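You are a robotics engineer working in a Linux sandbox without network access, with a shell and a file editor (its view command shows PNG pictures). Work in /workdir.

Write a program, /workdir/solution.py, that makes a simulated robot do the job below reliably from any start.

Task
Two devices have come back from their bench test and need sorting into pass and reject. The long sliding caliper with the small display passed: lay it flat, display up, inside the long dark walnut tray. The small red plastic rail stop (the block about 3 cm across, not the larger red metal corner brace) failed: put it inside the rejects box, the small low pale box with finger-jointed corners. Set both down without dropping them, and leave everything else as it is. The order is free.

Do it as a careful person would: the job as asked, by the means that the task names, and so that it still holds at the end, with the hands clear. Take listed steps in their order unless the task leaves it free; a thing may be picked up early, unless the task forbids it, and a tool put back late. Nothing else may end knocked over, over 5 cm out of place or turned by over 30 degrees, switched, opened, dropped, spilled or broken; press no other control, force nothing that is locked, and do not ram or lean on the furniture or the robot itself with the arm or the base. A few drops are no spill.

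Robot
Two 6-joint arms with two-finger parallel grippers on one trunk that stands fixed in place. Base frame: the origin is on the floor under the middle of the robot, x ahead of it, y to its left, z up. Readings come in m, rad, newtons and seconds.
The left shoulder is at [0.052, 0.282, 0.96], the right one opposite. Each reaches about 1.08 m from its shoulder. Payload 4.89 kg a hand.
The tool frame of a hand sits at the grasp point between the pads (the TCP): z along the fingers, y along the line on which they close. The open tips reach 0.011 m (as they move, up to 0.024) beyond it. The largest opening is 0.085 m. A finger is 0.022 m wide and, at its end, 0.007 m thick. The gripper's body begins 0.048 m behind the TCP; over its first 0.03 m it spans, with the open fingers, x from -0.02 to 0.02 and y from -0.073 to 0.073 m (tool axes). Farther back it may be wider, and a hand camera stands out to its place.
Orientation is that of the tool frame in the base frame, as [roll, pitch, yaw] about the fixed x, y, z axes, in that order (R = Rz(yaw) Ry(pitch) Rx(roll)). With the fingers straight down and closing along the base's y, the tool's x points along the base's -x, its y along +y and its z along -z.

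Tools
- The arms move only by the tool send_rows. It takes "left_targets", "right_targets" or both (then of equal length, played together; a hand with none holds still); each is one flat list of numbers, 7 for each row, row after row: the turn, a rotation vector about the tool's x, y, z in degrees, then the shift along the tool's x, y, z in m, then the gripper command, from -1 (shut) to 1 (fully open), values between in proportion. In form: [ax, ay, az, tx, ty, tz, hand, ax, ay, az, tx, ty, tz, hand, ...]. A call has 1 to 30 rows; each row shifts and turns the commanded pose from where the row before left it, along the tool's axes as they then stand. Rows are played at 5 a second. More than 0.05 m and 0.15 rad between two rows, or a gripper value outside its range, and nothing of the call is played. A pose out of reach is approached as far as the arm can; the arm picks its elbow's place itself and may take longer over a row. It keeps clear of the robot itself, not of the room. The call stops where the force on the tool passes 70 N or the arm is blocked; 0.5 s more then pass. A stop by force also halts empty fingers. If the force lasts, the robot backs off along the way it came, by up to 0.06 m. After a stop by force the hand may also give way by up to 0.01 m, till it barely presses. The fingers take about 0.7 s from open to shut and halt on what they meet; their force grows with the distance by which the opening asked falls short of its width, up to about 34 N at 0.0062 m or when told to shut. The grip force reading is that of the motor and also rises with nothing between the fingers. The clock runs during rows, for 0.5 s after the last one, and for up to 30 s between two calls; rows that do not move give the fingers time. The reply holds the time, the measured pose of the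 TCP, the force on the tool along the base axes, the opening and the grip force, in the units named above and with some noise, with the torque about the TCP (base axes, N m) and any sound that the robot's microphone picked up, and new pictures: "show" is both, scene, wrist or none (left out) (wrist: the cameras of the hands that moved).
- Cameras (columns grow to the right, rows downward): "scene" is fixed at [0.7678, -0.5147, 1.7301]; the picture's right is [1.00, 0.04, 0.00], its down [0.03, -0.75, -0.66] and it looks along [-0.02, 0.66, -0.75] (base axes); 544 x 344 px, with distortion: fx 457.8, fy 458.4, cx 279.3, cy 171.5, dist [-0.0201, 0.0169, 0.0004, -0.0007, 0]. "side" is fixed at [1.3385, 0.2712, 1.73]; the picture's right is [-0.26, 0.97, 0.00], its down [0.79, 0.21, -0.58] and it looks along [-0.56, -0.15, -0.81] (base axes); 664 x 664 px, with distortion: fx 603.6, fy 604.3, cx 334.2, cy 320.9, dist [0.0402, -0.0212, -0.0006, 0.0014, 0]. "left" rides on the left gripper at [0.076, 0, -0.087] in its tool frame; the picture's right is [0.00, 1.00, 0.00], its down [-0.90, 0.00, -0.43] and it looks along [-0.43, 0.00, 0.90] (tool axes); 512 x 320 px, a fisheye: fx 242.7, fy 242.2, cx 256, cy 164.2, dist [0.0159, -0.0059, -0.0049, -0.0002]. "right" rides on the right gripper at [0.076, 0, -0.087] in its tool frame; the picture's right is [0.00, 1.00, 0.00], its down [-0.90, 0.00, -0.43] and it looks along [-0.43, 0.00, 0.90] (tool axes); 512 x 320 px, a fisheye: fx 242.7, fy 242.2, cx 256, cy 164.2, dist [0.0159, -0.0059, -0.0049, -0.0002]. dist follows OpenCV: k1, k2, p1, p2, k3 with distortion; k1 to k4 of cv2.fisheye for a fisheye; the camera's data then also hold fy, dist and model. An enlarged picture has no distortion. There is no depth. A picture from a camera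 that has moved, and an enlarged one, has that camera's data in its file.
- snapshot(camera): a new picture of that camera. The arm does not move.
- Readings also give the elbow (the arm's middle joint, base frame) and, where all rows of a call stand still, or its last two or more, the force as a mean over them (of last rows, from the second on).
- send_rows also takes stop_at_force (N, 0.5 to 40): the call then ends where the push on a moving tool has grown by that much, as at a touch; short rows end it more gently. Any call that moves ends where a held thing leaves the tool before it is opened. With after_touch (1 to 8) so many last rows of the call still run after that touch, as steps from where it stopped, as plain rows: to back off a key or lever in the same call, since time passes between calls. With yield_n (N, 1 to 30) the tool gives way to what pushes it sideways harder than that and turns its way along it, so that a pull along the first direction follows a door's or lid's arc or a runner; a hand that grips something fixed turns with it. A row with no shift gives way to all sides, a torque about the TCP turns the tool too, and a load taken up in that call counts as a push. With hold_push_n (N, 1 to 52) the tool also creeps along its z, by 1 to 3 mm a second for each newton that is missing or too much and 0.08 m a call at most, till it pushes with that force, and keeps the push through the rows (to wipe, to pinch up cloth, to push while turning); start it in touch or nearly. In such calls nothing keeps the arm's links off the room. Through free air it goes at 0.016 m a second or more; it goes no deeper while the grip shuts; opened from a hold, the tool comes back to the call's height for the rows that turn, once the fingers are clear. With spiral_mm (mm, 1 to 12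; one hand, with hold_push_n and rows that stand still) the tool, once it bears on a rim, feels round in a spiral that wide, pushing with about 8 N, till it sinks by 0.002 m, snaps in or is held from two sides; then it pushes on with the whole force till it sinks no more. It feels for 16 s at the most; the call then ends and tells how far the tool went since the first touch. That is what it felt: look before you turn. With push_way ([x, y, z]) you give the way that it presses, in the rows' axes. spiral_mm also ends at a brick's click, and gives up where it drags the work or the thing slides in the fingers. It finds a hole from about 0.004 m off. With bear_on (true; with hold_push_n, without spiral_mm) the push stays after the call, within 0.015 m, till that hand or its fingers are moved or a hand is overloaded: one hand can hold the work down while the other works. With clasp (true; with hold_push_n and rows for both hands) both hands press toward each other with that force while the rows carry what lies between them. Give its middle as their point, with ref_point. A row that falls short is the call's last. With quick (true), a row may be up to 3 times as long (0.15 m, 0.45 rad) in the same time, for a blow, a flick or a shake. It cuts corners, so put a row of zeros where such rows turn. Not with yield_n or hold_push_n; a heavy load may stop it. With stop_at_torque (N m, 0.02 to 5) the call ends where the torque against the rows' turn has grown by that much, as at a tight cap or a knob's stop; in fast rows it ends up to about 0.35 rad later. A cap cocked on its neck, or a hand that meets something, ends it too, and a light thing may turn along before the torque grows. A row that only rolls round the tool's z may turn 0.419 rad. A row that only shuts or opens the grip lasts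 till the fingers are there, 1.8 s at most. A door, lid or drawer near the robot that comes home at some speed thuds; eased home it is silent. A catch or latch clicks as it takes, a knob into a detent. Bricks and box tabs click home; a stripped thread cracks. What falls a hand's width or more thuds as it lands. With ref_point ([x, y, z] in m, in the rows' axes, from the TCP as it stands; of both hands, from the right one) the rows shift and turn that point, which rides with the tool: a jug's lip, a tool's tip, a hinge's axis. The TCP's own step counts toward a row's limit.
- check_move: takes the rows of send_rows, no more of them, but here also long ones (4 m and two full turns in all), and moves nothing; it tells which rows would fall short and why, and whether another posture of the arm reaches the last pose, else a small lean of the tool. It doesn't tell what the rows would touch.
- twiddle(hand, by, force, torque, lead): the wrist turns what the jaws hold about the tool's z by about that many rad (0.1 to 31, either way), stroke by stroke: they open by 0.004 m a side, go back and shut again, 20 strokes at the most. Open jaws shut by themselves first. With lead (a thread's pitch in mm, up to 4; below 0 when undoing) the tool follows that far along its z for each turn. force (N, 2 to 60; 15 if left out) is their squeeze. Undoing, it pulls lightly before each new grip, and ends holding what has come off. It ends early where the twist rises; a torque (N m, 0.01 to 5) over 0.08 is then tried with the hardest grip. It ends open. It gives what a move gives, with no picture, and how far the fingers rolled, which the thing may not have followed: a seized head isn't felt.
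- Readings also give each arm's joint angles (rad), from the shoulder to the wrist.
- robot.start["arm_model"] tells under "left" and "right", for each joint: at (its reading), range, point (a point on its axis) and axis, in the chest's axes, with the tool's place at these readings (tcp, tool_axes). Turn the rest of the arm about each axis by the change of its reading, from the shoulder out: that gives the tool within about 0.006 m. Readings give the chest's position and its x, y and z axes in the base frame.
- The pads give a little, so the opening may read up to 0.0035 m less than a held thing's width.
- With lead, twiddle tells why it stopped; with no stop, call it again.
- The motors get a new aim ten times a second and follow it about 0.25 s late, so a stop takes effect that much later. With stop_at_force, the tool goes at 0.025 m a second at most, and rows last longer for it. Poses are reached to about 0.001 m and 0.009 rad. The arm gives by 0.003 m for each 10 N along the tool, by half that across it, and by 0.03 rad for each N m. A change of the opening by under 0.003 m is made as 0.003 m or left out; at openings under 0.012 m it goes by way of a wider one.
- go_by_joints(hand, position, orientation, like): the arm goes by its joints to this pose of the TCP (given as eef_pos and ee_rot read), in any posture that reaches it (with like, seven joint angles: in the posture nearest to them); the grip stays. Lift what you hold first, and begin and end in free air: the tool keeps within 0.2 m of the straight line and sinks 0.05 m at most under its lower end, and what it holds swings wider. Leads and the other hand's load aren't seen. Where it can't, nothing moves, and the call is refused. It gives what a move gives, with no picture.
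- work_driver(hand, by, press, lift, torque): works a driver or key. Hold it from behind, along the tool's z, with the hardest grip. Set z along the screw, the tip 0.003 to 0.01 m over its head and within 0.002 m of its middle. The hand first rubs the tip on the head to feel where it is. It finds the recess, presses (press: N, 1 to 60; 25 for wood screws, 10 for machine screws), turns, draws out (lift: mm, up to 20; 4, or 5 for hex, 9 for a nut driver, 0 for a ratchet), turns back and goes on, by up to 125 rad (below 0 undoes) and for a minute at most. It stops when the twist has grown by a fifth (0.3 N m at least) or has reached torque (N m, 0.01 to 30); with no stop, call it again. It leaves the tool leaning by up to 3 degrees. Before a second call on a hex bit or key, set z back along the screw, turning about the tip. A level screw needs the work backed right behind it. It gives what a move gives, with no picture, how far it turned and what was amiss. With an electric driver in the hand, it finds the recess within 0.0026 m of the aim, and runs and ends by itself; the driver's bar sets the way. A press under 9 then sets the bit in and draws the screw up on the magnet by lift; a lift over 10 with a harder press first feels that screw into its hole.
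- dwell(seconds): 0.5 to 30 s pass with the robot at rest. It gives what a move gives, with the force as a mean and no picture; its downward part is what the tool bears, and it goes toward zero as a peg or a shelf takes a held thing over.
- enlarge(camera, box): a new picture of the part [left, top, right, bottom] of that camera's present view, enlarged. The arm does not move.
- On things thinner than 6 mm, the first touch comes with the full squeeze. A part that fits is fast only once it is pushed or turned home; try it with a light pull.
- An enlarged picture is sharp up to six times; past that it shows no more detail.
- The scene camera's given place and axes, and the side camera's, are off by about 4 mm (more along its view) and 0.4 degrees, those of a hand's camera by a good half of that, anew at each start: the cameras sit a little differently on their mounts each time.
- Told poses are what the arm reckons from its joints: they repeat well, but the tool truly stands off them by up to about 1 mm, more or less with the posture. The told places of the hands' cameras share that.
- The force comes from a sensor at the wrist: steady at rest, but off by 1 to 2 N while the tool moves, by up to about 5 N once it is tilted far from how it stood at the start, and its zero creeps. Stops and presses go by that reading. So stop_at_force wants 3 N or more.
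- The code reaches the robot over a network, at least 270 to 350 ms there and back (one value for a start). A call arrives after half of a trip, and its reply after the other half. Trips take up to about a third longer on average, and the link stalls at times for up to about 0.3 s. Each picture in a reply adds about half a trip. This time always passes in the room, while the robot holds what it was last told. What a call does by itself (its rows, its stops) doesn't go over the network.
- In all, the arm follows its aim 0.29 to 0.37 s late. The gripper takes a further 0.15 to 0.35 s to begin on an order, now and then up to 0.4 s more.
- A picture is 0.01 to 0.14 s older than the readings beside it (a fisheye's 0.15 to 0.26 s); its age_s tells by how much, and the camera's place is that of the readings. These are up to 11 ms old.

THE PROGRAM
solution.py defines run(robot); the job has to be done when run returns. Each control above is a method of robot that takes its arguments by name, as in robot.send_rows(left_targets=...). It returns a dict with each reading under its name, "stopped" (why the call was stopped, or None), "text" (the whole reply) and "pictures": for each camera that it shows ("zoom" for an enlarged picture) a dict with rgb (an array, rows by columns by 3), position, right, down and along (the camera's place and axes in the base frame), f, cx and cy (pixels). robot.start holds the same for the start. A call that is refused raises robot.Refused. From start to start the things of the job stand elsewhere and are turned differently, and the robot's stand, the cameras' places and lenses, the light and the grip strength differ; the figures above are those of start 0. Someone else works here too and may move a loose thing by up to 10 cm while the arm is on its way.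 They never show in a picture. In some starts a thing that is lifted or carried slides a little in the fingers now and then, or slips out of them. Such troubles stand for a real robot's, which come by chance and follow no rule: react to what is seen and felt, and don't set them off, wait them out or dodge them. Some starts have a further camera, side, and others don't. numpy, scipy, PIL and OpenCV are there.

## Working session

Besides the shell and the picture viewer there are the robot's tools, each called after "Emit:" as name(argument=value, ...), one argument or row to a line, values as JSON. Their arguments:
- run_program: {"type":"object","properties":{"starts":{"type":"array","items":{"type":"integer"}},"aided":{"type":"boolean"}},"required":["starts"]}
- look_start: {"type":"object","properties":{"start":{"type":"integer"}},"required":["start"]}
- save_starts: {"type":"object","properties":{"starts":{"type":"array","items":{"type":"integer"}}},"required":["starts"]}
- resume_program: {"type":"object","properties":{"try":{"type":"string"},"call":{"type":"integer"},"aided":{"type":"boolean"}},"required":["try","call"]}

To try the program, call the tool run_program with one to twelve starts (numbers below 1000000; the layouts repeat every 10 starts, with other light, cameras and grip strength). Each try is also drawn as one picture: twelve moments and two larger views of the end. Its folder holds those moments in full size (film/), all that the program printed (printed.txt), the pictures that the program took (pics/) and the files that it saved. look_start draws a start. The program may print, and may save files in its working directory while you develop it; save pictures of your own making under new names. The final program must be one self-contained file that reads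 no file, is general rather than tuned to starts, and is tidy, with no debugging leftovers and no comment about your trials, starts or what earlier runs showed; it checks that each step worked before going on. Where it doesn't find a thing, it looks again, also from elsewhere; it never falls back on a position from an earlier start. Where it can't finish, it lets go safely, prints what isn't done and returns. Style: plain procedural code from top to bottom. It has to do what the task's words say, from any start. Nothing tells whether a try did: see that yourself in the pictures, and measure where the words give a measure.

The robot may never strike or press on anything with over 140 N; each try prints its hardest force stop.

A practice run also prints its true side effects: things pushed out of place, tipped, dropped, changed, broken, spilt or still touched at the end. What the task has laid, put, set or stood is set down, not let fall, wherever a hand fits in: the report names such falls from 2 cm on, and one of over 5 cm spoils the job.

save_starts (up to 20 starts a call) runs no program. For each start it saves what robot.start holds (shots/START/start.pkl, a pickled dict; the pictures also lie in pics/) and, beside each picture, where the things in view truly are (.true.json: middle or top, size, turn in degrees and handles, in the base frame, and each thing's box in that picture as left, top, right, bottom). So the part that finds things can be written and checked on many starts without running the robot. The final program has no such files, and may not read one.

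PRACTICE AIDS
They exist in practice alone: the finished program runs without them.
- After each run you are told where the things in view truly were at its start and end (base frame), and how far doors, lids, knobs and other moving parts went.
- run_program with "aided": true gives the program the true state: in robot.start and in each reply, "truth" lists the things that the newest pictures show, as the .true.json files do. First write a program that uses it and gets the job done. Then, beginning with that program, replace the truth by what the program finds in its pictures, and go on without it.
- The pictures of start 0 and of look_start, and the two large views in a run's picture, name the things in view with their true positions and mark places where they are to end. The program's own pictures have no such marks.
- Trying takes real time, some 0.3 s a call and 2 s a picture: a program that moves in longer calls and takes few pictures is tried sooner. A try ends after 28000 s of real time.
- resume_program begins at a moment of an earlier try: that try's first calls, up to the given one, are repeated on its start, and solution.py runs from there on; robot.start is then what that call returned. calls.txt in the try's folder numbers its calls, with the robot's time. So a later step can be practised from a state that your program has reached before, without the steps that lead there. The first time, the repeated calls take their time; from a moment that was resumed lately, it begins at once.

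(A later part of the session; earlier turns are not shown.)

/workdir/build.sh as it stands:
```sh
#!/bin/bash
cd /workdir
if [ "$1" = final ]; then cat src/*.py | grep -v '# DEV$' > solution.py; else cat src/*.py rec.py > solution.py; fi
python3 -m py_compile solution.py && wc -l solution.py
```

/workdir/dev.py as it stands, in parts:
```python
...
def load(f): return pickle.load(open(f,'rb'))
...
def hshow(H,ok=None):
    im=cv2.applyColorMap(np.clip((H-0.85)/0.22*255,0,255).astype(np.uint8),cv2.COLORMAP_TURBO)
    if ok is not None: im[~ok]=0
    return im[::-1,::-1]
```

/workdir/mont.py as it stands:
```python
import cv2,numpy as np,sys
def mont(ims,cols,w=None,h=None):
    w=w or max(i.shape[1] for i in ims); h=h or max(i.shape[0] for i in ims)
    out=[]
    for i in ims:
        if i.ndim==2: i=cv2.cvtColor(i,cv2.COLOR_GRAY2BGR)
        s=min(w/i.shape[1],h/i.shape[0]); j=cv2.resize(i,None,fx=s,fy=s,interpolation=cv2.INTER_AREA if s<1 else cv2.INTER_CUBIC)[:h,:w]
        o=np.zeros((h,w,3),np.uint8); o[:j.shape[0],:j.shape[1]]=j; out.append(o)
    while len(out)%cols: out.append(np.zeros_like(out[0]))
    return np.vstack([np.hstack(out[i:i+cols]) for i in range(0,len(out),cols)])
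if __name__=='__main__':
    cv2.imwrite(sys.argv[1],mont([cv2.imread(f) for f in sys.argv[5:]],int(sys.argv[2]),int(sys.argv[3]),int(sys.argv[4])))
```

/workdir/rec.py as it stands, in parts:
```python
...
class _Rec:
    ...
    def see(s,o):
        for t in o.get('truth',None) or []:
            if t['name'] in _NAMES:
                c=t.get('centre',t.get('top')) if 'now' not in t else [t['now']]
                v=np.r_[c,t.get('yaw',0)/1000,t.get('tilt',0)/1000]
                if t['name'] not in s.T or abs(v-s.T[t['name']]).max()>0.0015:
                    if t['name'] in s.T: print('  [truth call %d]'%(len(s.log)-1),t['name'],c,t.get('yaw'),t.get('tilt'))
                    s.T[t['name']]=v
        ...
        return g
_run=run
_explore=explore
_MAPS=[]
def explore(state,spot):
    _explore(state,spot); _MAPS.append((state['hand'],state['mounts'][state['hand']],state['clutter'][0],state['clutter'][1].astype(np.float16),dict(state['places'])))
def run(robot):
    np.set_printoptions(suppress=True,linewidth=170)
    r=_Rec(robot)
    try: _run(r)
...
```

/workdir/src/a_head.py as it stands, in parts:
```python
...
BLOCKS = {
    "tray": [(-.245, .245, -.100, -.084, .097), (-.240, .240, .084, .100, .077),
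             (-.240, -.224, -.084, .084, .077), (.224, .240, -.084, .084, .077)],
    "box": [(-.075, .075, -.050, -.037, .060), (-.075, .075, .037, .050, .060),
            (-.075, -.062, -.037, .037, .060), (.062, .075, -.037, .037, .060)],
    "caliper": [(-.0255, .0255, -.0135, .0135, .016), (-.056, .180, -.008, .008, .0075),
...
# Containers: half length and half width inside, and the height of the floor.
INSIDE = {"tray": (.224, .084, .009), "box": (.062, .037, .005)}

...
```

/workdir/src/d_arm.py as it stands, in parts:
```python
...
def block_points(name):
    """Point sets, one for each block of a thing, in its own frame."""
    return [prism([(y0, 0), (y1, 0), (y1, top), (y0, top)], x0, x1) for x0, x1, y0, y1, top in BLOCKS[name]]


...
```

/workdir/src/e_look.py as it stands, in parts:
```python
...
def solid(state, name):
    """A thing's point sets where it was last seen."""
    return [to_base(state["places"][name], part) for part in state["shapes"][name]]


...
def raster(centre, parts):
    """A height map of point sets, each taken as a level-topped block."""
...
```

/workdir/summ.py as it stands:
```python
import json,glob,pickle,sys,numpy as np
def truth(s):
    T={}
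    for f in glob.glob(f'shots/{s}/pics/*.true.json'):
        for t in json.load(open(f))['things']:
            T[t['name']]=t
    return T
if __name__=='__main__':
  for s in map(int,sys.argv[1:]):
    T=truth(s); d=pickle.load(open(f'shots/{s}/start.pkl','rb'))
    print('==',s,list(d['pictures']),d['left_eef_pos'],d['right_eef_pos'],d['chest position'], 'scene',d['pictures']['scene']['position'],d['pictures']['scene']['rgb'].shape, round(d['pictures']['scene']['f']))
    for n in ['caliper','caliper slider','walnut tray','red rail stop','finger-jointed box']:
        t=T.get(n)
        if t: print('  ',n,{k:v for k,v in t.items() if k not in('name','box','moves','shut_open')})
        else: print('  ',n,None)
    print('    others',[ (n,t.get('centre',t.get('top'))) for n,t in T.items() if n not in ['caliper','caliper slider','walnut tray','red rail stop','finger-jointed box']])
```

Emit:
run_program(
  starts=[0],
  aided=true,
)

```text
start 0: the program ran to its end; ended at 211 s after 74 calls; force stops 0; side effects: none; picture: runs/007_start0/film.png
truly, at the start (base frame, m): caliper middle [0.858, 0.088, 0.863], turned 0.0 degrees; walnut tray middle [0.908, 0.232, 0.909], turned 0.0 degrees; red rail stop middle [0.676, -0.057, 0.875], turned -45.0 degrees; finger-jointed box top [0.91, 0.038, 0.865], turned -176.0 degrees; thin lath middle [0.714, -0.222, 0.866], turned 5.0 degrees; small plywood box middle [0.735, 0.475, 0.96], turned 0.0 degrees; spruce slat middle [0.752, -0.27, 0.865], turned 13.0 degrees; inner runner rail middle [0.795, -0.22, 0.89], slid to 0.0 (shut 0.0, open 0.14); drawer runner middle [0.796, -0.22, 0.89], turned -21.0 degrees; stained rail middle [0.802, -0.178, 0.871], turned 0.0 degrees; tapered strip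 middle [0.758, -0.33, 0.869], turned 6.0 degrees; caliper slider middle [0.796, 0.098, 0.868], slid to 0.016 (shut 0.0, open 0.135); plywood beam middle [0.845, 0.372, 0.897], turned 0.0 degrees
truly, at the end (base frame, m): caliper middle [0.854, 0.244, 0.87], turned -1.0 degrees; walnut tray middle [0.908, 0.232, 0.909], turned 0.0 degrees; red rail stop middle [0.925, 0.035, 0.88], turned -6.0 degrees; finger-jointed box top [0.91, 0.038, 0.865], turned -176.0 degrees; small plywood box middle [0.735, 0.475, 0.96], turned 0.0 degrees; thin lath middle [0.714, -0.222, 0.866], turned 5.0 degrees
truly, parts that move: inner runner rail slides from 0 (shut) to 140 (open) mm: 0 at the start, 0 to 0 on the way, 0 at the end; caliper slider slides from 0 (shut) to 135 (open) mm: 16 at the start, 15.9 to 16 on the way, 15.9 at the end
finger-jointed box [0.91, 0.038, 0.89] -176.0 0
   leg True 0.0523 [-0.9, -0.3, -1.5] [0.05, -0.1, 0.01]
  [truth call 61] finger-jointed box [0.91, 0.038, 0.865] -176.0 None
  [truth call 61] finger-jointed box [0.91, 0.038, 0.89] -176.0 0
   close tray 0.29 [ 0.9127  0.2464  0.86   -0.0126]
  [truth call 62] caliper [0.854, 0.244, 0.886] -1.0 0
  [truth call 62] finger-jointed box [0.91, 0.038, 0.865] -176.0 None
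  [truth call 62] finger-jointed box [0.91, 0.038, 0.89] -176.0 0
  [truth call 63] finger-jointed box [0.91, 0.038, 0.865] -176.0 None
  [truth call 63] finger-jointed box [0.91, 0.038, 0.89] -176.0 0
  [truth call 64] caliper [0.854, 0.244, 0.87] -1.0 0
  [truth call 64] finger-jointed box [0.91, 0.038, 0.865] -176.0 None
  [truth call 64] finger-jointed box [0.91, 0.038, 0.89] -176.0 0
  [call 64 t=189.5] stopped: stopped in row 16 (left hand): the force on the tool changed by as much as was asked; the commanded pose now l
   set down [-0.0004 -0.0006 -0.0029 -0.0032 -0.     -0.0012] [-0.7, 0.7, 0.3]
  [truth call 65] finger-jointed box [0.91, 0.038, 0.865] -176.0 None
  [truth call 65] finger-jointed box [0.91, 0.038, 0.89] -176.0 0
  [truth call 66] finger-jointed box [0.91, 0.038, 0.865] -176.0 None
  [truth call 66] finger-jointed box [0.91, 0.038, 0.89] -176.0 0
  [truth call 67] finger-jointed box [0.91, 0.038, 0.865] -176.0 None
  [truth call 67] finger-jointed box [0.91, 0.038, 0.89] -176.0 0
  [truth call 68] finger-jointed box [0.91, 0.038, 0.865] -176.0 None
  [truth call 68] finger-jointed box [0.91, 0.038, 0.89] -176.0 0
  [truth call 69] finger-jointed box [0.91, 0.038, 0.865] -176.0 None
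  [truth call 69] finger-jointed box [0.91, 0.038, 0.89] -176.0 0
   close tray 0.28 [0.9137 0.2324 0.86   0.    ]
  [truth call 70] finger-jointed box [0.91, 0.038, 0.865] -176.0 None
  [truth call 70] finger-jointed box [0.91, 0.038, 0.89] -176.0 0
   close caliper 0.58 [ 0.7933  0.2575  0.869  -0.029 ]
JOB caliper True 202.7
  [truth call 71] finger-jointed box [0.91, 0.038, 0.865] -176.0 None
  [truth call 71] finger-jointed box [0.91, 0.038, 0.89] -176.0 0
  [truth call 72] finger-jointed box [0.91, 0.038, 0.865] -176.0 None
  [truth call 72] finger-jointed box [0.91, 0.038, 0.89] -176.0 0
   close box 0.42 [0.9107 0.0384 0.86   0.0628]
  [truth call 73] finger-jointed box [0.91, 0.038, 0.865] -176.0 None
  [truth call 73] finger-jointed box [0.91, 0.038, 0.89] -176.0 0
  [truth call 74] finger-jointed box [0.91, 0.038, 0.865] -176.0 None
```

```bash
cd /workdir; sed -i "s/if t\['name'\] in _NAMES:/if t['name'] in _NAMES and 'top' not in t:/" rec.py; grep -v finger-j runs/007_start0/printed.txt
```

```text
   survey tray 0.23 [0.9137 0.2319 0.86   6.2769]
   survey box 0.4 [0.9107 0.0379 0.86   0.0663]
   survey caliper 0.47 [ 0.7977  0.1009  0.86   -0.0112]
   survey stop 8 0.0013 [ 0.6771 -0.0571  0.86    5.5152]
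   plan [ 0.6794 -0.0548  0.8865  0.8029 -0.      0.    ] 0.032
   close stop 0.0004 [ 0.67760836 -0.05555502  0.86        5.51524044]
   plan [ 0.6799 -0.0532  0.8865  0.8029 -0.      0.    ] 0.032
   at grasp [-0.0003  0.      0.0004 -0.0033 -0.0011 -0.004 ]
   gripped 0.032 [0.2, 0.0, 0.7]
   drop [ 0.9214  0.0412  0.8954  1.4631 -0.0746 -0.1796] via 0.975431898705712
  [truth call 26] red rail stop [0.676, -0.057, 0.963] -45.0 1
   leg True 0.032 [0.1, -0.2, -0.9] [0.02, 0.02, -0.01]
  [truth call 27] red rail stop [0.911, 0.041, 0.963] -6.0 11
   leg True 0.032 [-0.3, -0.4, 0.0] [0.04, -0.05, 0.01]
   close box 0.52 [0.9117 0.0369 0.86   0.0768]
  [truth call 29] red rail stop [0.922, 0.035, 0.899] -6.0 11
  [truth call 30] red rail stop [0.923, 0.035, 0.883] -7.0 11
  [call 30 t=90.2] stopped: stopped in row 16 (left hand): the force on the tool changed by as much as was asked; the commanded pose now l
   set down [ 0.0002  0.0003 -0.0004 -0.0046 -0.0001  0.0025] [-0.1, -0.1, 0.8]
  [truth call 31] red rail stop [0.925, 0.035, 0.88] -6.0 0
   close box 0.42 [0.9107 0.0379 0.86   0.0698]
JOB stop True 104.2
   survey tray 0.28 [0.9047 0.2324 0.86   0.    ]
   survey box 0.47 [0.9117 0.0374 0.86   0.0698]
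   survey caliper 0.4 [ 0.7977  0.1004  0.86   -0.0112]
   survey stop 7 0.0016 [0.9274 0.0329 0.865  6.2134]
   plan [ 0.7977  0.1044  0.8897  1.5596 -0.      0.    ] 0.051
   close caliper 0.41 [0.7972 0.1004 0.86   0.0279]
   plan [ 0.797   0.1044  0.8897  1.5987 -0.     -0.    ] 0.051
   at grasp [ 0.0003  0.0004  0.0012 -0.0021  0.002  -0.0004]
   gripped 0.0523 [-0.1, -0.2, 0.0]
   drop [ 0.7932  0.2622  0.8991  1.5708  0.002  -0.0004] via 1.0491000000000001
  [truth call 59] caliper [0.858, 0.089, 1.023] 0.0 0
   leg True 0.0523 [-0.5, 0.2, -1.3] [-0.02, -0.03, 0.01]
  [truth call 60] caliper [0.854, 0.245, 1.023] -1.0 0
   leg True 0.0523 [-0.9, -0.3, -1.5] [0.05, -0.1, 0.01]
   close tray 0.29 [ 0.9127  0.2464  0.86   -0.0126]
  [truth call 62] caliper [0.854, 0.244, 0.886] -1.0 0
  [truth call 64] caliper [0.854, 0.244, 0.87] -1.0 0
  [call 64 t=189.5] stopped: stopped in row 16 (left hand): the force on the tool changed by as much as was asked; the commanded pose now l
   set down [-0.0004 -0.0006 -0.0029 -0.0032 -0.     -0.0012] [-0.7, 0.7, 0.3]
   close tray 0.28 [0.9137 0.2324 0.86   0.    ]
   close caliper 0.58 [ 0.7933  0.2575  0.869  -0.029 ]
JOB caliper True 202.7
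   close box 0.42 [0.9107 0.0384 0.86   0.0628]
```

View /workdir/runs/007_start0/film.png

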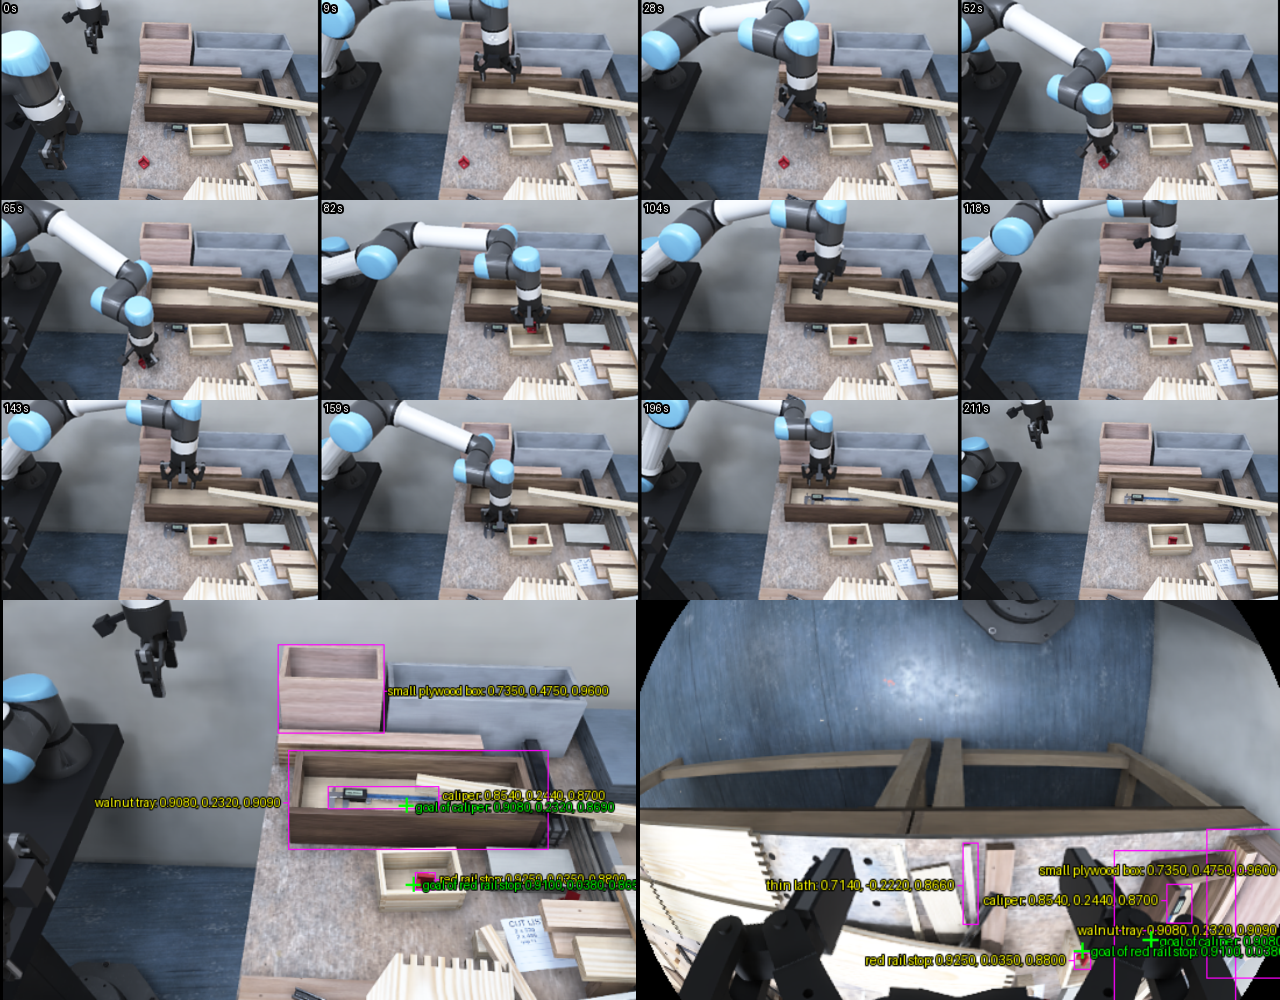

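```bash
cd /workdir; sed -i 's/INSIDE = {"tray": (.224, .084, .009)/INSIDE = {"tray": (.224, .084, .007)/' src/a_head.py
python3 - <<'E'
s=open('rec.py').read()
s=s.replace("_run=run\n","""_run=run
import builtins as _b
_F=[]
def print(*a,**k):
    if not _F: _F.append(open('dev.txt','w'))
    _b.print(*a,file=_F[0],flush=True)
    if str(a[0]).startswith(('Not','JOB')): _b.print(*a)
""")
open('rec.py','w').write(s)
E
./build.sh
```

```text
1013 solution.py
```

Emit:
run_program(
  starts=[1,2,3,4,5,6,7,8,9],
  aided=true,
)

```text
start 1: the program ran to its end; ended at 284 s after 98 calls; force stops 0; side effects: none; picture: runs/008_start1/film.png
truly, at the start (base frame, m): caliper middle [0.858, 0.038, 0.863], turned 0.0 degrees; walnut tray middle [0.908, 0.182, 0.909], turned 0.0 degrees; red rail stop middle [0.635, -0.036, 0.875], turned -58.0 degrees; finger-jointed box top [0.938, -0.008, 0.865], turned -179.0 degrees; small plywood box middle [0.735, 0.425, 0.96], turned 0.0 degrees; plywood beam middle [0.845, 0.322, 0.897], turned 0.0 degrees; thin lath middle [0.714, -0.272, 0.866], turned 5.0 degrees; inner runner rail middle [0.795, -0.27, 0.89], slid to 0.0 (shut 0.0, open 0.14); drawer runner middle [0.796, -0.27, 0.89], turned -21.0 degrees; spruce slat middle [0.752, -0.32, 0.865], turned 13.0 degrees; stained rail middle [0.802, -0.228, 0.871], turned 0.0 degrees; caliper slider middle [0.796, 0.048, 0.868], slid to 0.016 (shut 0.0, open 0.135); tapered strip middle [0.758, -0.38, 0.869], turned 6.0 degrees
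truly, at the end (base frame, m): caliper middle [0.854, 0.195, 0.87], turned -1.0 degrees; walnut tray middle [0.908, 0.182, 0.909], turned 0.0 degrees; red rail stop middle [0.96, -0.02, 0.88], turned -92.0 degrees; finger-jointed box top [0.938, -0.008, 0.865], turned -179.0 degrees; small plywood box middle [0.735, 0.425, 0.96], turned 0.0 degrees; thin lath middle [0.714, -0.272, 0.866], turned 5.0 degrees
truly, parts that move: inner runner rail slides from 0 (shut) to 140 (open) mm: 0 at the start, 0 to 0 on the way, 0 at the end; caliper slider slides from 0 (shut) to 135 (open) mm: 16 at the start, 15.9 to 16 on the way, 15.9 at the end
JOB stop True 165.6
JOB caliper True 275.4

start 2: the program ran to its end; ended at 209 s after 74 calls; force stops 0; side effects: none; picture: runs/008_start2/film.png
truly, at the start (base frame, m): caliper middle [0.598, -0.615, 0.863], turned -45.0 degrees; walnut tray middle [0.736, -0.548, 0.909], turned -45.0 degrees; red rail stop middle [0.362, -0.547, 0.875], turned 161.0 degrees; finger-jointed box top [0.541, -0.72, 0.865], turned -139.0 degrees; caliper slider middle [0.561, -0.564, 0.868], slid to 0.016 (shut 0.0, open 0.135); small plywood box middle [0.785, -0.254, 0.96], turned -45.0 degrees; thin lath middle [0.278, -0.732, 0.866], turned -40.0 degrees; stained rail middle [0.372, -0.764, 0.871], turned -45.0 degrees; finger-jointed box middle [0.541, -0.72, 0.89], turned -139.0 degrees
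truly, at the end (base frame, m): caliper middle [0.702, -0.476, 0.87], turned -45.0 degrees; walnut tray middle [0.736, -0.548, 0.909], turned -45.0 degrees; red rail stop middle [0.534, -0.712, 0.88], turned 130.0 degrees; finger-jointed box top [0.541, -0.72, 0.865], turned -139.0 degrees; thin lath middle [0.278, -0.732, 0.866], turned -40.0 degrees; caliper slider middle [0.665, -0.425, 0.874], slid to 0.016 (shut 0.0, open 0.135); stained rail middle [0.372, -0.764, 0.871], turned -45.0 degrees
truly, parts that move: caliper slider slides from 0 (shut) to 135 (open) mm: 16 at the start, 16 to 16 on the way, 16 at the end; inner runner rail slides from 0 (shut) to 140 (open) mm: 0 at the start, 0 to 0 on the way, 0 at the end
JOB stop True 102.8
JOB caliper True 199.9

start 3: the program ran to its end; ended at 211 s after 77 calls; force stops 0; side effects: none; picture: runs/008_start3/film.png
truly, at the start (base frame, m): caliper middle [0.858, 0.088, 0.863], turned 0.0 degrees; walnut tray middle [0.908, 0.232, 0.909], turned 0.0 degrees; red rail stop middle [0.796, -0.04, 0.875], turned 114.0 degrees; finger-jointed box top [0.896, -0.035, 0.865], turned -79.0 degrees; thin lath middle [0.714, -0.222, 0.866], turned 5.0 degrees; spruce slat middle [0.752, -0.27, 0.865], turned 13.0 degrees; inner runner rail middle [0.795, -0.22, 0.89], slid to 0.0 (shut 0.0, open 0.14); drawer runner middle [0.796, -0.22, 0.89], turned -21.0 degrees; small plywood box middle [0.735, 0.475, 0.96], turned 0.0 degrees; stained rail middle [0.802, -0.178, 0.871], turned 0.0 degrees; tapered strip middle [0.758, -0.33, 0.869], turned 6.0 degrees; plywood beam middle [0.845, 0.372, 0.897], turned 0.0 degrees; squat block middle [0.885, -0.25, 0.873], turned 90.0 degrees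; caliper slider middle [0.796, 0.098, 0.868], slid to 0.016 (shut 0.0, open 0.135); clipped box side middle [0.913, -0.378, 0.902], turned -3.0 degrees; finger-jointed box middle [0.896, -0.035, 0.89], turned -79.0 degrees
truly, at the end (base frame, m): caliper middle [0.83, 0.259, 0.87], turned -1.0 degrees; walnut tray middle [0.908, 0.232, 0.909], turned 0.0 degrees; red rail stop middle [0.892, -0.035, 0.88], turned 102.0 degrees; finger-jointed box top [0.896, -0.035, 0.865], turned -79.0 degrees; small plywood box middle [0.735, 0.475, 0.96], turned 0.0 degrees; thin lath middle [0.714, -0.222, 0.866], turned 5.0 degrees; spruce slat middle [0.752, -0.27, 0.865], turned 13.0 degrees; caliper slider middle [0.768, 0.27, 0.874], slid to 0.016 (shut 0.0, open 0.135); inner runner rail middle [0.795, -0.22, 0.89], slid to 0.0 (shut 0.0, open 0.14); drawer runner middle [0.796, -0.22, 0.89], turned -21.0 degrees
truly, parts that move: inner runner rail slides from 0 (shut) to 140 (open) mm: 0 at the start, 0 to 0 on the way, 0 at the end; caliper slider slides from 0 (shut) to 135 (open) mm: 16 at the start, 16 to 16 on the way, 16 at the end
JOB stop True 97.9
JOB caliper True 201.8

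start 4: the program ran to its end; ended at 215 s after 76 calls; force stops 0; side effects: none; picture: runs/008_start4/film.png
truly, at the start (base frame, m): caliper middle [0.858, 0.088, 0.863], turned 0.0 degrees; walnut tray middle [0.908, 0.232, 0.909], turned 0.0 degrees; red rail stop middle [0.766, -0.049, 0.875], turned -140.0 degrees; finger-jointed box top [0.897, -0.006, 0.865], turned 46.0 degrees; small plywood box middle [0.735, 0.475, 0.96], turned 0.0 degrees; plywood beam middle [0.845, 0.372, 0.897], turned 0.0 degrees; thin lath middle [0.714, -0.222, 0.866], turned 5.0 degrees; spruce slat middle [0.752, -0.27, 0.865], turned 13.0 degrees; inner runner rail middle [0.795, -0.22, 0.89], slid to 0.0 (shut 0.0, open 0.14); drawer runner middle [0.796, -0.22, 0.89], turned -21.0 degrees; caliper slider middle [0.796, 0.098, 0.868], slid to 0.016 (shut 0.0, open 0.135); stained rail middle [0.802, -0.178, 0.871], turned 0.0 degrees; tapered strip middle [0.758, -0.33, 0.869], turned 6.0 degrees
truly, at the end (base frame, m): caliper middle [0.83, 0.258, 0.87], turned -1.0 degrees; walnut tray middle [0.908, 0.232, 0.909], turned 0.0 degrees; red rail stop middle [0.902, 0.011, 0.88], turned 135.0 degrees; finger-jointed box top [0.897, -0.006, 0.865], turned 46.0 degrees; small plywood box middle [0.735, 0.475, 0.96], turned 0.0 degrees; caliper slider middle [0.768, 0.269, 0.874], slid to 0.0159 (shut 0.0, open 0.135); thin lath middle [0.714, -0.222, 0.866], turned 5.0 degrees
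truly, parts that move: inner runner rail slides from 0 (shut) to 140 (open) mm: 0 at the start, 0 to 0 on the way, 0 at the end; caliper slider slides from 0 (shut) to 135 (open) mm: 16 at the start, 15.9 to 16 on the way, 15.9 at the end
JOB stop True 102.5
JOB caliper True 206.8

start 5: the program ran to its end; ended at 221 s after 81 calls; force stops 0; side effects: none; picture: runs/008_start5/film.png
truly, at the start (base frame, m): caliper middle [0.858, 0.038, 0.863], turned 0.0 degrees; walnut tray middle [0.908, 0.182, 0.909], turned 0.0 degrees; red rail stop middle [0.817, -0.093, 0.875], turned 133.0 degrees; finger-jointed box top [0.92, -0.05, 0.865], turned 90.0 degrees; thin lath middle [0.714, -0.272, 0.866], turned 5.0 degrees; small plywood box middle [0.735, 0.425, 0.96], turned 0.0 degrees; inner runner rail middle [0.795, -0.27, 0.89], slid to 0.0 (shut 0.0, open 0.14); drawer runner middle [0.796, -0.27, 0.89], turned -21.0 degrees; spruce slat middle [0.752, -0.32, 0.865], turned 13.0 degrees; stained rail middle [0.802, -0.228, 0.871], turned 0.0 degrees; tapered strip middle [0.758, -0.38, 0.869], turned 6.0 degrees
truly, at the end (base frame, m): caliper middle [0.854, 0.196, 0.87], turned -1.0 degrees; walnut tray middle [0.908, 0.182, 0.909], turned 0.0 degrees; red rail stop middle [0.921, -0.05, 0.88], turned -180.0 degrees; finger-jointed box top [0.92, -0.05, 0.865], turned 90.0 degrees; small plywood box middle [0.735, 0.425, 0.96], turned 0.0 degrees; thin lath middle [0.714, -0.272, 0.866], turned 5.0 degrees
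truly, parts that move: inner runner rail slides from 0 (shut) to 140 (open) mm: 0 at the start, 0 to 0 on the way, 0 at the end; caliper slider slides from 0 (shut) to 135 (open) mm: 16 at the start, 16 to 16 on the way, 16 at the end
JOB stop True 111.9
JOB caliper True 212.7

start 6: the program ran to its end; ended at 212 s after 75 calls; force stops 0; side effects: none; picture: runs/008_start6/film.png
truly, at the start (base frame, m): caliper middle [0.858, 0.088, 0.863], turned 0.0 degrees; walnut tray middle [0.908, 0.232, 0.909], turned 0.0 degrees; red rail stop middle [0.705, 0.096, 0.875], turned -60.0 degrees; finger-jointed box top [0.884, 0.001, 0.865], turned -141.0 degrees; thin lath middle [0.714, -0.222, 0.866], turned 5.0 degrees; inner runner rail middle [0.795, -0.22, 0.89], slid to 0.0 (shut 0.0, open 0.14); drawer runner middle [0.796, -0.22, 0.89], turned -21.0 degrees; spruce slat middle [0.752, -0.27, 0.865], turned 13.0 degrees; stained rail middle [0.802, -0.178, 0.871], turned 0.0 degrees; small plywood box middle [0.735, 0.475, 0.96], turned 0.0 degrees; tapered strip middle [0.758, -0.33, 0.869], turned 6.0 degrees; caliper slider middle [0.796, 0.098, 0.868], slid to 0.016 (shut 0.0, open 0.135); finger-jointed box middle [0.884, 0.001, 0.89], turned -141.0 degrees; plywood beam middle [0.845, 0.372, 0.897], turned 0.0 degrees; squat block middle [0.885, -0.25, 0.873], turned 90.0 degrees
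truly, at the end (base frame, m): caliper middle [0.854, 0.248, 0.87], turned 0.0 degrees; walnut tray middle [0.908, 0.232, 0.909], turned 0.0 degrees; red rail stop middle [0.894, 0.013, 0.88], turned -60.0 degrees; finger-jointed box top [0.884, 0.001, 0.865], turned -141.0 degrees; small plywood box middle [0.735, 0.475, 0.96], turned 0.0 degrees; thin lath middle [0.714, -0.222, 0.866], turned 5.0 degrees
truly, parts that move: inner runner rail slides from 0 (shut) to 140 (open) mm: 0 at the start, 0 to 0 on the way, 0 at the end; caliper slider slides from 0 (shut) to 135 (open) mm: 16 at the start, 15.9 to 16 on the way, 15.9 at the end
JOB stop True 104.0
JOB caliper True 203.7

start 7: the program ran to its end; ended at 268 s after 97 calls; force stops 0; side effects: none; picture: runs/008_start7/film.png
truly, at the start (base frame, m): caliper middle [0.858, 0.088, 0.863], turned 0.0 degrees; walnut tray middle [0.908, 0.232, 0.909], turned 0.0 degrees; red rail stop middle [0.652, 0.067, 0.875], turned -164.0 degrees; finger-jointed box top [0.8, -0.052, 0.865], turned 12.0 degrees; thin lath middle [0.714, -0.222, 0.866], turned 5.0 degrees; small plywood box middle [0.735, 0.475, 0.96], turned 0.0 degrees; spruce slat middle [0.752, -0.27, 0.865], turned 13.0 degrees; inner runner rail middle [0.795, -0.22, 0.89], slid to 0.0 (shut 0.0, open 0.14); drawer runner middle [0.796, -0.22, 0.89], turned -21.0 degrees; stained rail middle [0.802, -0.178, 0.871], turned 0.0 degrees; tapered strip middle [0.758, -0.33, 0.869], turned 6.0 degrees; plywood beam middle [0.845, 0.372, 0.897], turned 0.0 degrees; finger-jointed box middle [0.8, -0.052, 0.89], turned 12.0 degrees; caliper slider middle [0.796, 0.098, 0.868], slid to 0.016 (shut 0.0, open 0.135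); squat block middle [0.885, -0.25, 0.873], turned 90.0 degrees
truly, at the end (base frame, m): caliper middle [0.855, 0.246, 0.87], turned -1.0 degrees; walnut tray middle [0.908, 0.232, 0.909], turned 0.0 degrees; red rail stop middle [0.802, -0.062, 0.88], turned -168.0 degrees; finger-jointed box top [0.8, -0.052, 0.865], turned 12.0 degrees; small plywood box middle [0.735, 0.475, 0.96], turned 0.0 degrees; thin lath middle [0.714, -0.222, 0.866], turned 5.0 degrees; spruce slat middle [0.752, -0.27, 0.865], turned 13.0 degrees; caliper slider middle [0.794, 0.257, 0.874], slid to 0.0163 (shut 0.0, open 0.135)
truly, parts that move: inner runner rail slides from 0 (shut) to 140 (open) mm: 0 at the start, 0 to 0 on the way, 0 at the end; caliper slider slides from 0 (shut) to 135 (open) mm: 16 at the start, 16 to 16.3 on the way, 16.3 at the end
JOB stop True 155.3
JOB caliper True 258.6

start 8: the program ran to its end; ended at 212 s after 76 calls; force stops 0; side effects: none; picture: runs/008_start8/film.png
truly, at the start (base frame, m): caliper middle [0.858, 0.038, 0.863], turned 0.0 degrees; walnut tray middle [0.908, 0.182, 0.909], turned 0.0 degrees; red rail stop middle [0.708, -0.007, 0.875], turned -16.0 degrees; finger-jointed box top [0.828, -0.08, 0.865], turned 168.0 degrees; small plywood box middle [0.735, 0.425, 0.96], turned 0.0 degrees; plywood beam middle [0.845, 0.322, 0.897], turned 0.0 degrees; thin lath middle [0.714, -0.272, 0.866], turned 5.0 degrees; inner runner rail middle [0.795, -0.27, 0.89], slid to 0.0 (shut 0.0, open 0.14); drawer runner middle [0.796, -0.27, 0.89], turned -21.0 degrees; stained rail middle [0.802, -0.228, 0.871], turned 0.0 degrees; spruce slat middle [0.752, -0.32, 0.865], turned 13.0 degrees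; finger-jointed box middle [0.828, -0.08, 0.89], turned 168.0 degrees; caliper slider middle [0.796, 0.048, 0.868], slid to 0.016 (shut 0.0, open 0.135); tapered strip middle [0.758, -0.38, 0.869], turned 6.0 degrees
truly, at the end (base frame, m): caliper middle [0.829, 0.208, 0.87], turned -1.0 degrees; walnut tray middle [0.908, 0.182, 0.909], turned 0.0 degrees; red rail stop middle [0.826, -0.09, 0.88], turned -102.0 degrees; finger-jointed box top [0.828, -0.08, 0.865], turned 168.0 degrees; small plywood box middle [0.735, 0.425, 0.96], turned 0.0 degrees; thin lath middle [0.714, -0.272, 0.866], turned 5.0 degrees; caliper slider middle [0.767, 0.219, 0.874], slid to 0.016 (shut 0.0, open 0.135)
truly, parts that move: inner runner rail slides from 0 (shut) to 140 (open) mm: 0 at the start, 0 to 0 on the way, 0 at the end; caliper slider slides from 0 (shut) to 135 (open) mm: 16 at the start, 16 to 16 on the way, 16 at the end
JOB stop True 102.5
JOB caliper True 203.2

start 9: the program ran to its end; ended at 215 s after 76 calls; force stops 0; side effects: none; picture: runs/008_start9/film.png
truly, at the start (base frame, m): caliper middle [0.908, 0.038, 0.863], turned 0.0 degrees; walnut tray middle [0.958, 0.182, 0.909], turned 0.0 degrees; red rail stop middle [0.814, -0.035, 0.875], turned -38.0 degrees; finger-jointed box top [0.964, -0.035, 0.865], turned 174.0 degrees; thin lath middle [0.764, -0.272, 0.866], turned 5.0 degrees; spruce slat middle [0.802, -0.32, 0.865], turned 13.0 degrees; inner runner rail middle [0.845, -0.27, 0.89], slid to 0.0 (shut 0.0, open 0.14); drawer runner middle [0.846, -0.27, 0.89], turned -21.0 degrees; stained rail middle [0.852, -0.228, 0.871], turned 0.0 degrees; small plywood box middle [0.785, 0.425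, 0.96], turned 0.0 degrees; tapered strip middle [0.808, -0.38, 0.869], turned 6.0 degrees
truly, at the end (base frame, m): caliper middle [0.877, 0.209, 0.87], turned -1.0 degrees; walnut tray middle [0.958, 0.182, 0.909], turned 0.0 degrees; red rail stop middle [0.978, -0.029, 0.88], turned -15.0 degrees; finger-jointed box top [0.964, -0.035, 0.865], turned 174.0 degrees; thin lath middle [0.764, -0.272, 0.866], turned 5.0 degrees; small plywood box middle [0.785, 0.425, 0.96], turned 0.0 degrees
truly, parts that move: inner runner rail slides from 0 (shut) to 140 (open) mm: 0 at the start, 0 to 0 on the way, 0 at the end; caliper slider slides from 0 (shut) to 135 (open) mm: 16 at the start, 16 to 16.3 on the way, 16.3 at the end
JOB stop True 102.9
JOB caliper True 206.8
```

```bash
cd /workdir; for s in 1 7; do echo == $s; cut -c1-170 runs/008_start$s/dev.txt; done; for s in 2 3 4 5 6 8 9; do echo == $s; grep -E 'close|survey|set down|grip|sound|at grasp' runs/008_start$s/dev.txt | awk '{ if ($1=="survey"||$1=="close") printf "%s-%s %s %s| ", substr($1,1,1),$2,$3,($2=="stop"&&$1=="survey"?$4:""); else if ($1=="gripped") printf "G %s | ",$2; else if ($1=="set") printf "SD %s %s| ",$5,$6; else if ($1!="at") print}'; echo; done
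```

```text
== 1
   survey tray 0.24 [0.9097 0.1821 0.86   6.2811]
   survey box 0.48 [ 0.9357 -0.0079  0.86    0.    ]
   survey caliper 0.47 [0.7952 0.0506 0.86   0.0223]
   survey stop 5 0.0013 [ 0.635  -0.0352  0.86    5.3058]
   plan [ 0.6352 -0.0355  0.8881  2.1642  0.0995  0.0671] 0.028000000000000004
  [truth call 21] red rail stop [0.631, -0.101, 0.875] -55.0 0
  [truth call 22] red rail stop [0.63, -0.12, 0.875] -55.0 0
   close stop 1 None
   survey tray 0.22 [0.9063 0.1814 0.86   6.2811]
   survey box 0.45 [ 0.9363 -0.0086  0.86    0.    ]
   survey caliper 0.5 [ 0.7953  0.0504  0.86   -0.0112]
   survey stop 6 0.0017 [ 0.6292 -0.1195  0.86    5.3058]
   plan [ 0.6282 -0.118   0.8869  2.1642 -0.     -0.    ] 0.028000000000000004
   close stop 0.0006 [ 0.62814365 -0.11973686  0.86        5.34070751]
   plan [ 0.6271 -0.1183  0.8869  2.1991 -0.     -0.    ] 0.028000000000000004
   at grasp [-0.0005 -0.0001 -0.0008 -0.0025 -0.005  -0.0016]
   gripped 0.0281 [0.1, -0.1, 1.1]
   drop [ 0.9538 -0.0199  0.8971  1.5717  0.1731 -0.3584] via 0.9770777830725683
  [truth call 48] red rail stop [0.628, -0.121, 0.965] -54.0 0
   leg True 0.0281 [0.1, 0.2, -0.1] [-0.01, 0.02, -0.01]
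  [truth call 49] red rail stop [0.9, -0.037, 0.968] -83.0 19
  [truth call 50] red rail stop [0.957, -0.02, 0.969] -88.0 23
   leg True 0.0281 [-1.6, 0.5, 0.6] [-0.11, -0.15, -0.06]
   close box 0.49 [ 0.9363 -0.0096  0.86    0.0279]
  [truth call 52] red rail stop [0.958, -0.021, 0.901] -88.0 23
  [truth call 53] red rail stop [0.959, -0.021, 0.886] -89.0 23
  [call 53 t=152.0] stopped: stopped in row 14 (right hand): the force on the tool changed by as much as was asked; the commanded pose now 
   set down [ 0.0009  0.0004 -0.0001 -0.0028 -0.0082 -0.0013] [-1.2, 0.5, 1.3]
  [truth call 54] red rail stop [0.96, -0.02, 0.88] -92.0 0
   close box 0.53 [ 0.9363 -0.0076  0.86   -0.0035]
JOB stop True 165.6
   survey tray 0.27 [0.9028 0.1819 0.86   0.    ]
   survey box 0.5 [ 0.9368 -0.0081  0.86    0.    ]
   survey caliper 0.36 [0.7953 0.0494 0.86   0.0112]
   survey stop 6 0.0014 [ 0.9615 -0.0226  0.865   4.6426]
   plan [ 0.7953  0.0514  0.8897  1.582  -0.     -0.    ] 0.051
   close caliper 0.44 [0.7948 0.0489 0.86   0.0112]
   plan [ 0.7948  0.0509  0.8897  1.582  -0.     -0.    ] 0.051
   at grasp [ 0.0009 -0.     -0.0001  0.0066 -0.0031  0.0055]
   gripped 0.0524 [-0.5, 0.0, 3.1]
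   drop [ 0.7925  0.2093  0.8967  1.5708 -0.004   0.0016] via 1.1067000000000002
  [truth call 83] caliper [0.853, 0.041, 1.08] 0.0 0
   leg True 0.0524 [0.5, -0.1, -2.2] [0.03, 0.1, -0.01]
  [truth call 84] caliper [0.854, 0.195, 1.08] -1.0 0
   leg True 0.0524 [0.6, -0.2, -2.4] [0.02, 0.1, -0.01]
   close tray 0.2 [ 0.9058  0.1899  0.86   -0.0574]
  [truth call 86] caliper [0.854, 0.195, 0.94] -1.0 0
  [truth call 87] caliper [0.855, 0.195, 0.886] -1.0 0
  [truth call 88] caliper [0.854, 0.195, 0.87] -1.0 0
  [call 88 t=261.7] stopped: stopped in row 14 (left hand): the force on the tool changed by as much as was asked; the commanded pose now l
   set down [-0.0001 -0.0002 -0.0007 -0.0002 -0.003   0.002 ] [0.3, 0.4, 0.1]
   close tray 0.2 [ 0.9068  0.2029  0.86   -0.057 ]
   close caliper 0.56 [ 0.7909  0.2076  0.867  -0.018 ]
JOB caliper True 275.4
   close box 0.48 [ 0.9358 -0.0081  0.86    0.    ]
== 7
   survey tray 0.28 [0.8859 0.2318 0.86   0.    ]
   survey box 0.42 [ 0.7999 -0.0522  0.86    0.2094]
   survey caliper 0.53 [0.7964 0.0993 0.86   0.0112]
   survey stop 8 0.0013 [0.6526 0.0671 0.86   3.3859]
   plan [ 0.6534  0.064   0.8865  1.8151 -0.     -0.    ] 0.032
  [truth call 21] red rail stop [0.641, 0.001, 0.875] -164.0 0
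   close stop 1 None
   survey tray 0.24 [0.8863 0.2315 0.86   0.    ]
   survey box 0.44 [ 0.8003 -0.0515  0.86    0.2094]
   survey caliper 0.53 [0.7963 0.0995 0.86   0.0112]
   survey stop 5 0.0014 [0.6413 0.0006 0.86   3.4208]
   plan [ 0.6422 -0.0026  0.8865  1.85   -0.     -0.    ] 0.032
   close stop 0.0006 [0.63982175 0.00136637 0.86       3.42084533]
   plan [ 0.6407 -0.0018  0.8865  1.85   -0.     -0.    ] 0.032
   at grasp [ 0.0007 -0.0002 -0.0007 -0.0045 -0.0077  0.0016]
   gripped 0.0321 [-0.2, 0.4, 0.5]
   drop [ 0.8031 -0.0649  0.8908  1.7802 -0.0076  0.0021] via 0.9708000000000001
  [truth call 48] red rail stop [0.64, 0.0, 0.96] -164.0 0
   leg True 0.0321 [0.1, 0.1, -0.1] [-0.01, 0.02, 0.0]
  [truth call 49] red rail stop [0.803, -0.062, 0.96] -167.0 0
   leg True 0.0321 [-0.8, 0.7, 0.3] [-0.09, -0.1, 0.0]
   close box 0.44 [ 0.8013 -0.0525  0.86    0.2094]
  [truth call 51] red rail stop [0.802, -0.062, 0.895] -168.0 0
  [truth call 52] red rail stop [0.802, -0.062, 0.88] -168.0 0
  [call 52 t=142.2] stopped: stopped in row 14 (right hand): the force on the tool changed by as much as was asked; the commanded pose now 
   set down [-0.0001  0.0002  0.0002 -0.0036  0.0069  0.0015] [-0.1, 0.3, 0.9]
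   close box 0.47 [ 0.8003 -0.0515  0.86    0.2094]
JOB stop True 155.3
   survey tray 0.32 [0.9053 0.2325 0.86   0.    ]
   survey box 0.45 [ 0.8013 -0.0515  0.86    0.2094]
   survey caliper 0.42 [ 0.7968  0.101   0.86   -0.0112]
   survey stop 6 0.0023 [ 0.8047 -0.0655  0.865   3.3161]
   plan [ 0.7968  0.1012  0.8909  1.5596  0.12   -0.0013] 0.051
   close caliper 0.6 [0.7968 0.0995 0.86   0.0168]
   plan [ 0.7967  0.1015  0.8897  1.5876 -0.     -0.    ] 0.051
   at grasp [-0.0001 -0.0006 -0.0005 -0.001  -0.002   0.0006]
   gripped 0.0525 [-0.3, 0.4, 3.2]
   drop [ 0.7934  0.2595  0.8969  1.5708 -0.004  -0.0036] via 1.0469000000000002
  [truth call 82] caliper [0.858, 0.089, 1.019] 0.0 1
   leg True 0.0525 [-0.4, -0.2, -1.8] [0.03, -0.01, 0.0]
  [truth call 83] caliper [0.855, 0.246, 1.021] -1.0 1
   leg True 0.0519 [-0.1, -0.3, -1.5] [0.05, 0.04, -0.01]
   close tray 0.33 [ 0.9073  0.2475  0.86   -0.0063]
  [truth call 85] caliper [0.855, 0.245, 0.884] -1.0 1
  [truth call 87] caliper [0.855, 0.246, 0.869] -1.0 0
  [call 87 t=245.2] stopped: stopped in row 15 (left hand): the force on the tool changed by as much as was asked; the commanded pose now l
   set down [ 0.0008  0.0003 -0.0012 -0.0002 -0.003  -0.002 ] [-0.5, -0.5, -0.1]
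   close tray 0.32 [0.9063 0.2335 0.86   0.    ]
   close caliper 0.59 [ 0.7946  0.2599  0.867  -0.016 ]
JOB caliper True 258.6
   close box 0.38 [ 0.8003 -0.0505  0.86    0.2094]
== 2
s-tray 0.22 | s-box 0.48 | s-caliper 0.52 | s-stop 7 0.0013| c-stop 0.0006 | G 0.0281 | c-box 0.43 | SD -0.0002 0.0002| c-box 0.54 | s-tray 0.27 | s-box 0.48 | s-caliper 0.45 | s-stop 5 0.0023| c-caliper 0.55 | G 0.0519 | c-tray 0.21 | SD -0.0008 -0.0022| c-tray 0.25 | c-caliper 0.58 | c-box 0.52 | 
== 3
s-tray 0.24 | s-box 0.43 | s-caliper 0.55 | s-stop 8 0.001| c-stop 0.0005 | G 0.0321 | c-box 0.44 | SD 0.0002 -0.0008| c-box 0.47 | s-tray 0.29 | s-box 0.47 | s-caliper 0.4 | s-stop 7 0.0021| c-caliper 0.58 | G 0.0525 | c-tray 0.22 | SD -0.0008 -0.001| c-tray 0.27 | c-caliper 0.54 | c-box 0.4 | 
== 4
s-tray 0.25 | s-box 0.42 | s-caliper 0.53 | s-stop 8 0.0012| c-stop 0.0005 | G 0.0279 | c-box 0.42 | SD -0.0009 0.0002| c-box 0.41 | s-tray 0.3 | s-box 0.52 | s-caliper 0.39 | s-stop 7 0.0046| c-caliper 0.58 | G 0.0524 | c-tray 0.26 | SD 0.0003 -0.0012| c-tray 0.35 | c-caliper 0.56 | c-box 0.46 | 
== 5
s-tray 0.24 | s-box 0.38 | s-caliper 0.53 | s-stop 8 0.0007| c-stop 0.0004 | c-stop 0.0004 | G 0.0279 | c-box 0.4 | SD -0.0004 0.0011| c-box 0.36 | s-tray 0.3 | s-box 0.49 | s-caliper 0.42 | s-stop 5 0.003| c-caliper 0.54 | G 0.0524 | c-tray 0.33 | SD 0.0005 -0.0007| c-tray 0.29 | c-caliper 0.57 | c-box 0.44 | 
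== 6
s-tray 0.2 | s-box 0.45 | s-caliper 0.49 | s-stop 8 0.0012| c-stop 0.0003 | G 0.028 | c-box 0.46 | SD -0.0011 -0.0001| c-box 0.47 | s-tray 0.29 | s-box 0.47 | s-caliper 0.42 | s-stop 5 0.0041| c-caliper 0.57 | G 0.052 | c-tray 0.31 | SD 0.0004 -0.0008| c-tray 0.32 | c-caliper 0.6 | c-box 0.41 | 
== 8
s-tray 0.24 | s-box 0.44 | s-caliper 0.54 | s-stop 8 0.0011| c-stop 0.0006 | G 0.0281 | c-box 0.41 | SD -0.0006 0.0003| c-box 0.46 | s-tray 0.27 | s-box 0.48 | s-caliper 0.35 | s-stop 7 0.0029| c-caliper 0.58 | G 0.0524 | c-tray 0.23 | SD -0.0007 -0.0011| c-tray 0.27 | c-caliper 0.49 | c-box 0.43 | 
== 9
s-tray 0.24 | s-box 0.42 | s-caliper 0.5 | s-stop 8 0.0008| c-stop 0.0005 | G 0.0319 | c-box 0.44 | SD 0.0003 0.0001| c-box 0.45 | s-tray 0.27 | s-box 0.46 | s-caliper 0.39 | s-stop 4 0.0019| c-caliper 0.51 | G 0.0524 | c-tray 0.24 | SD -0.0005 -0.0017| c-tray 0.29 | c-caliper 0.57 | c-box 0.4 | 
```

```bash
cd /workdir; cat > maps.py <<'E'
from dev import *
ims=[]
for d in sys.argv[2:]:
    M=load(d+'/maps.pkl'); h,m,c,H,P=M[int(sys.argv[1])]
    st={'places':P,'shapes':{n:block_points(n) for n in BLOCKS}}
    H=np.maximum(H.astype(np.float32),raster(c,[p for n in P for p in solid(st,n)])); im=np.ascontiguousarray(hshow(H))
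    cv2.putText(im,d.split('/')[-1],(5,410),0,0.6,(255,255,255),1); ims.append(im)
cv2.imwrite('v/m.png',mont(ims,5,320,320))
E
python3 maps.py -1 runs/007_start0 runs/008_start*
```

```text
(no output)
```

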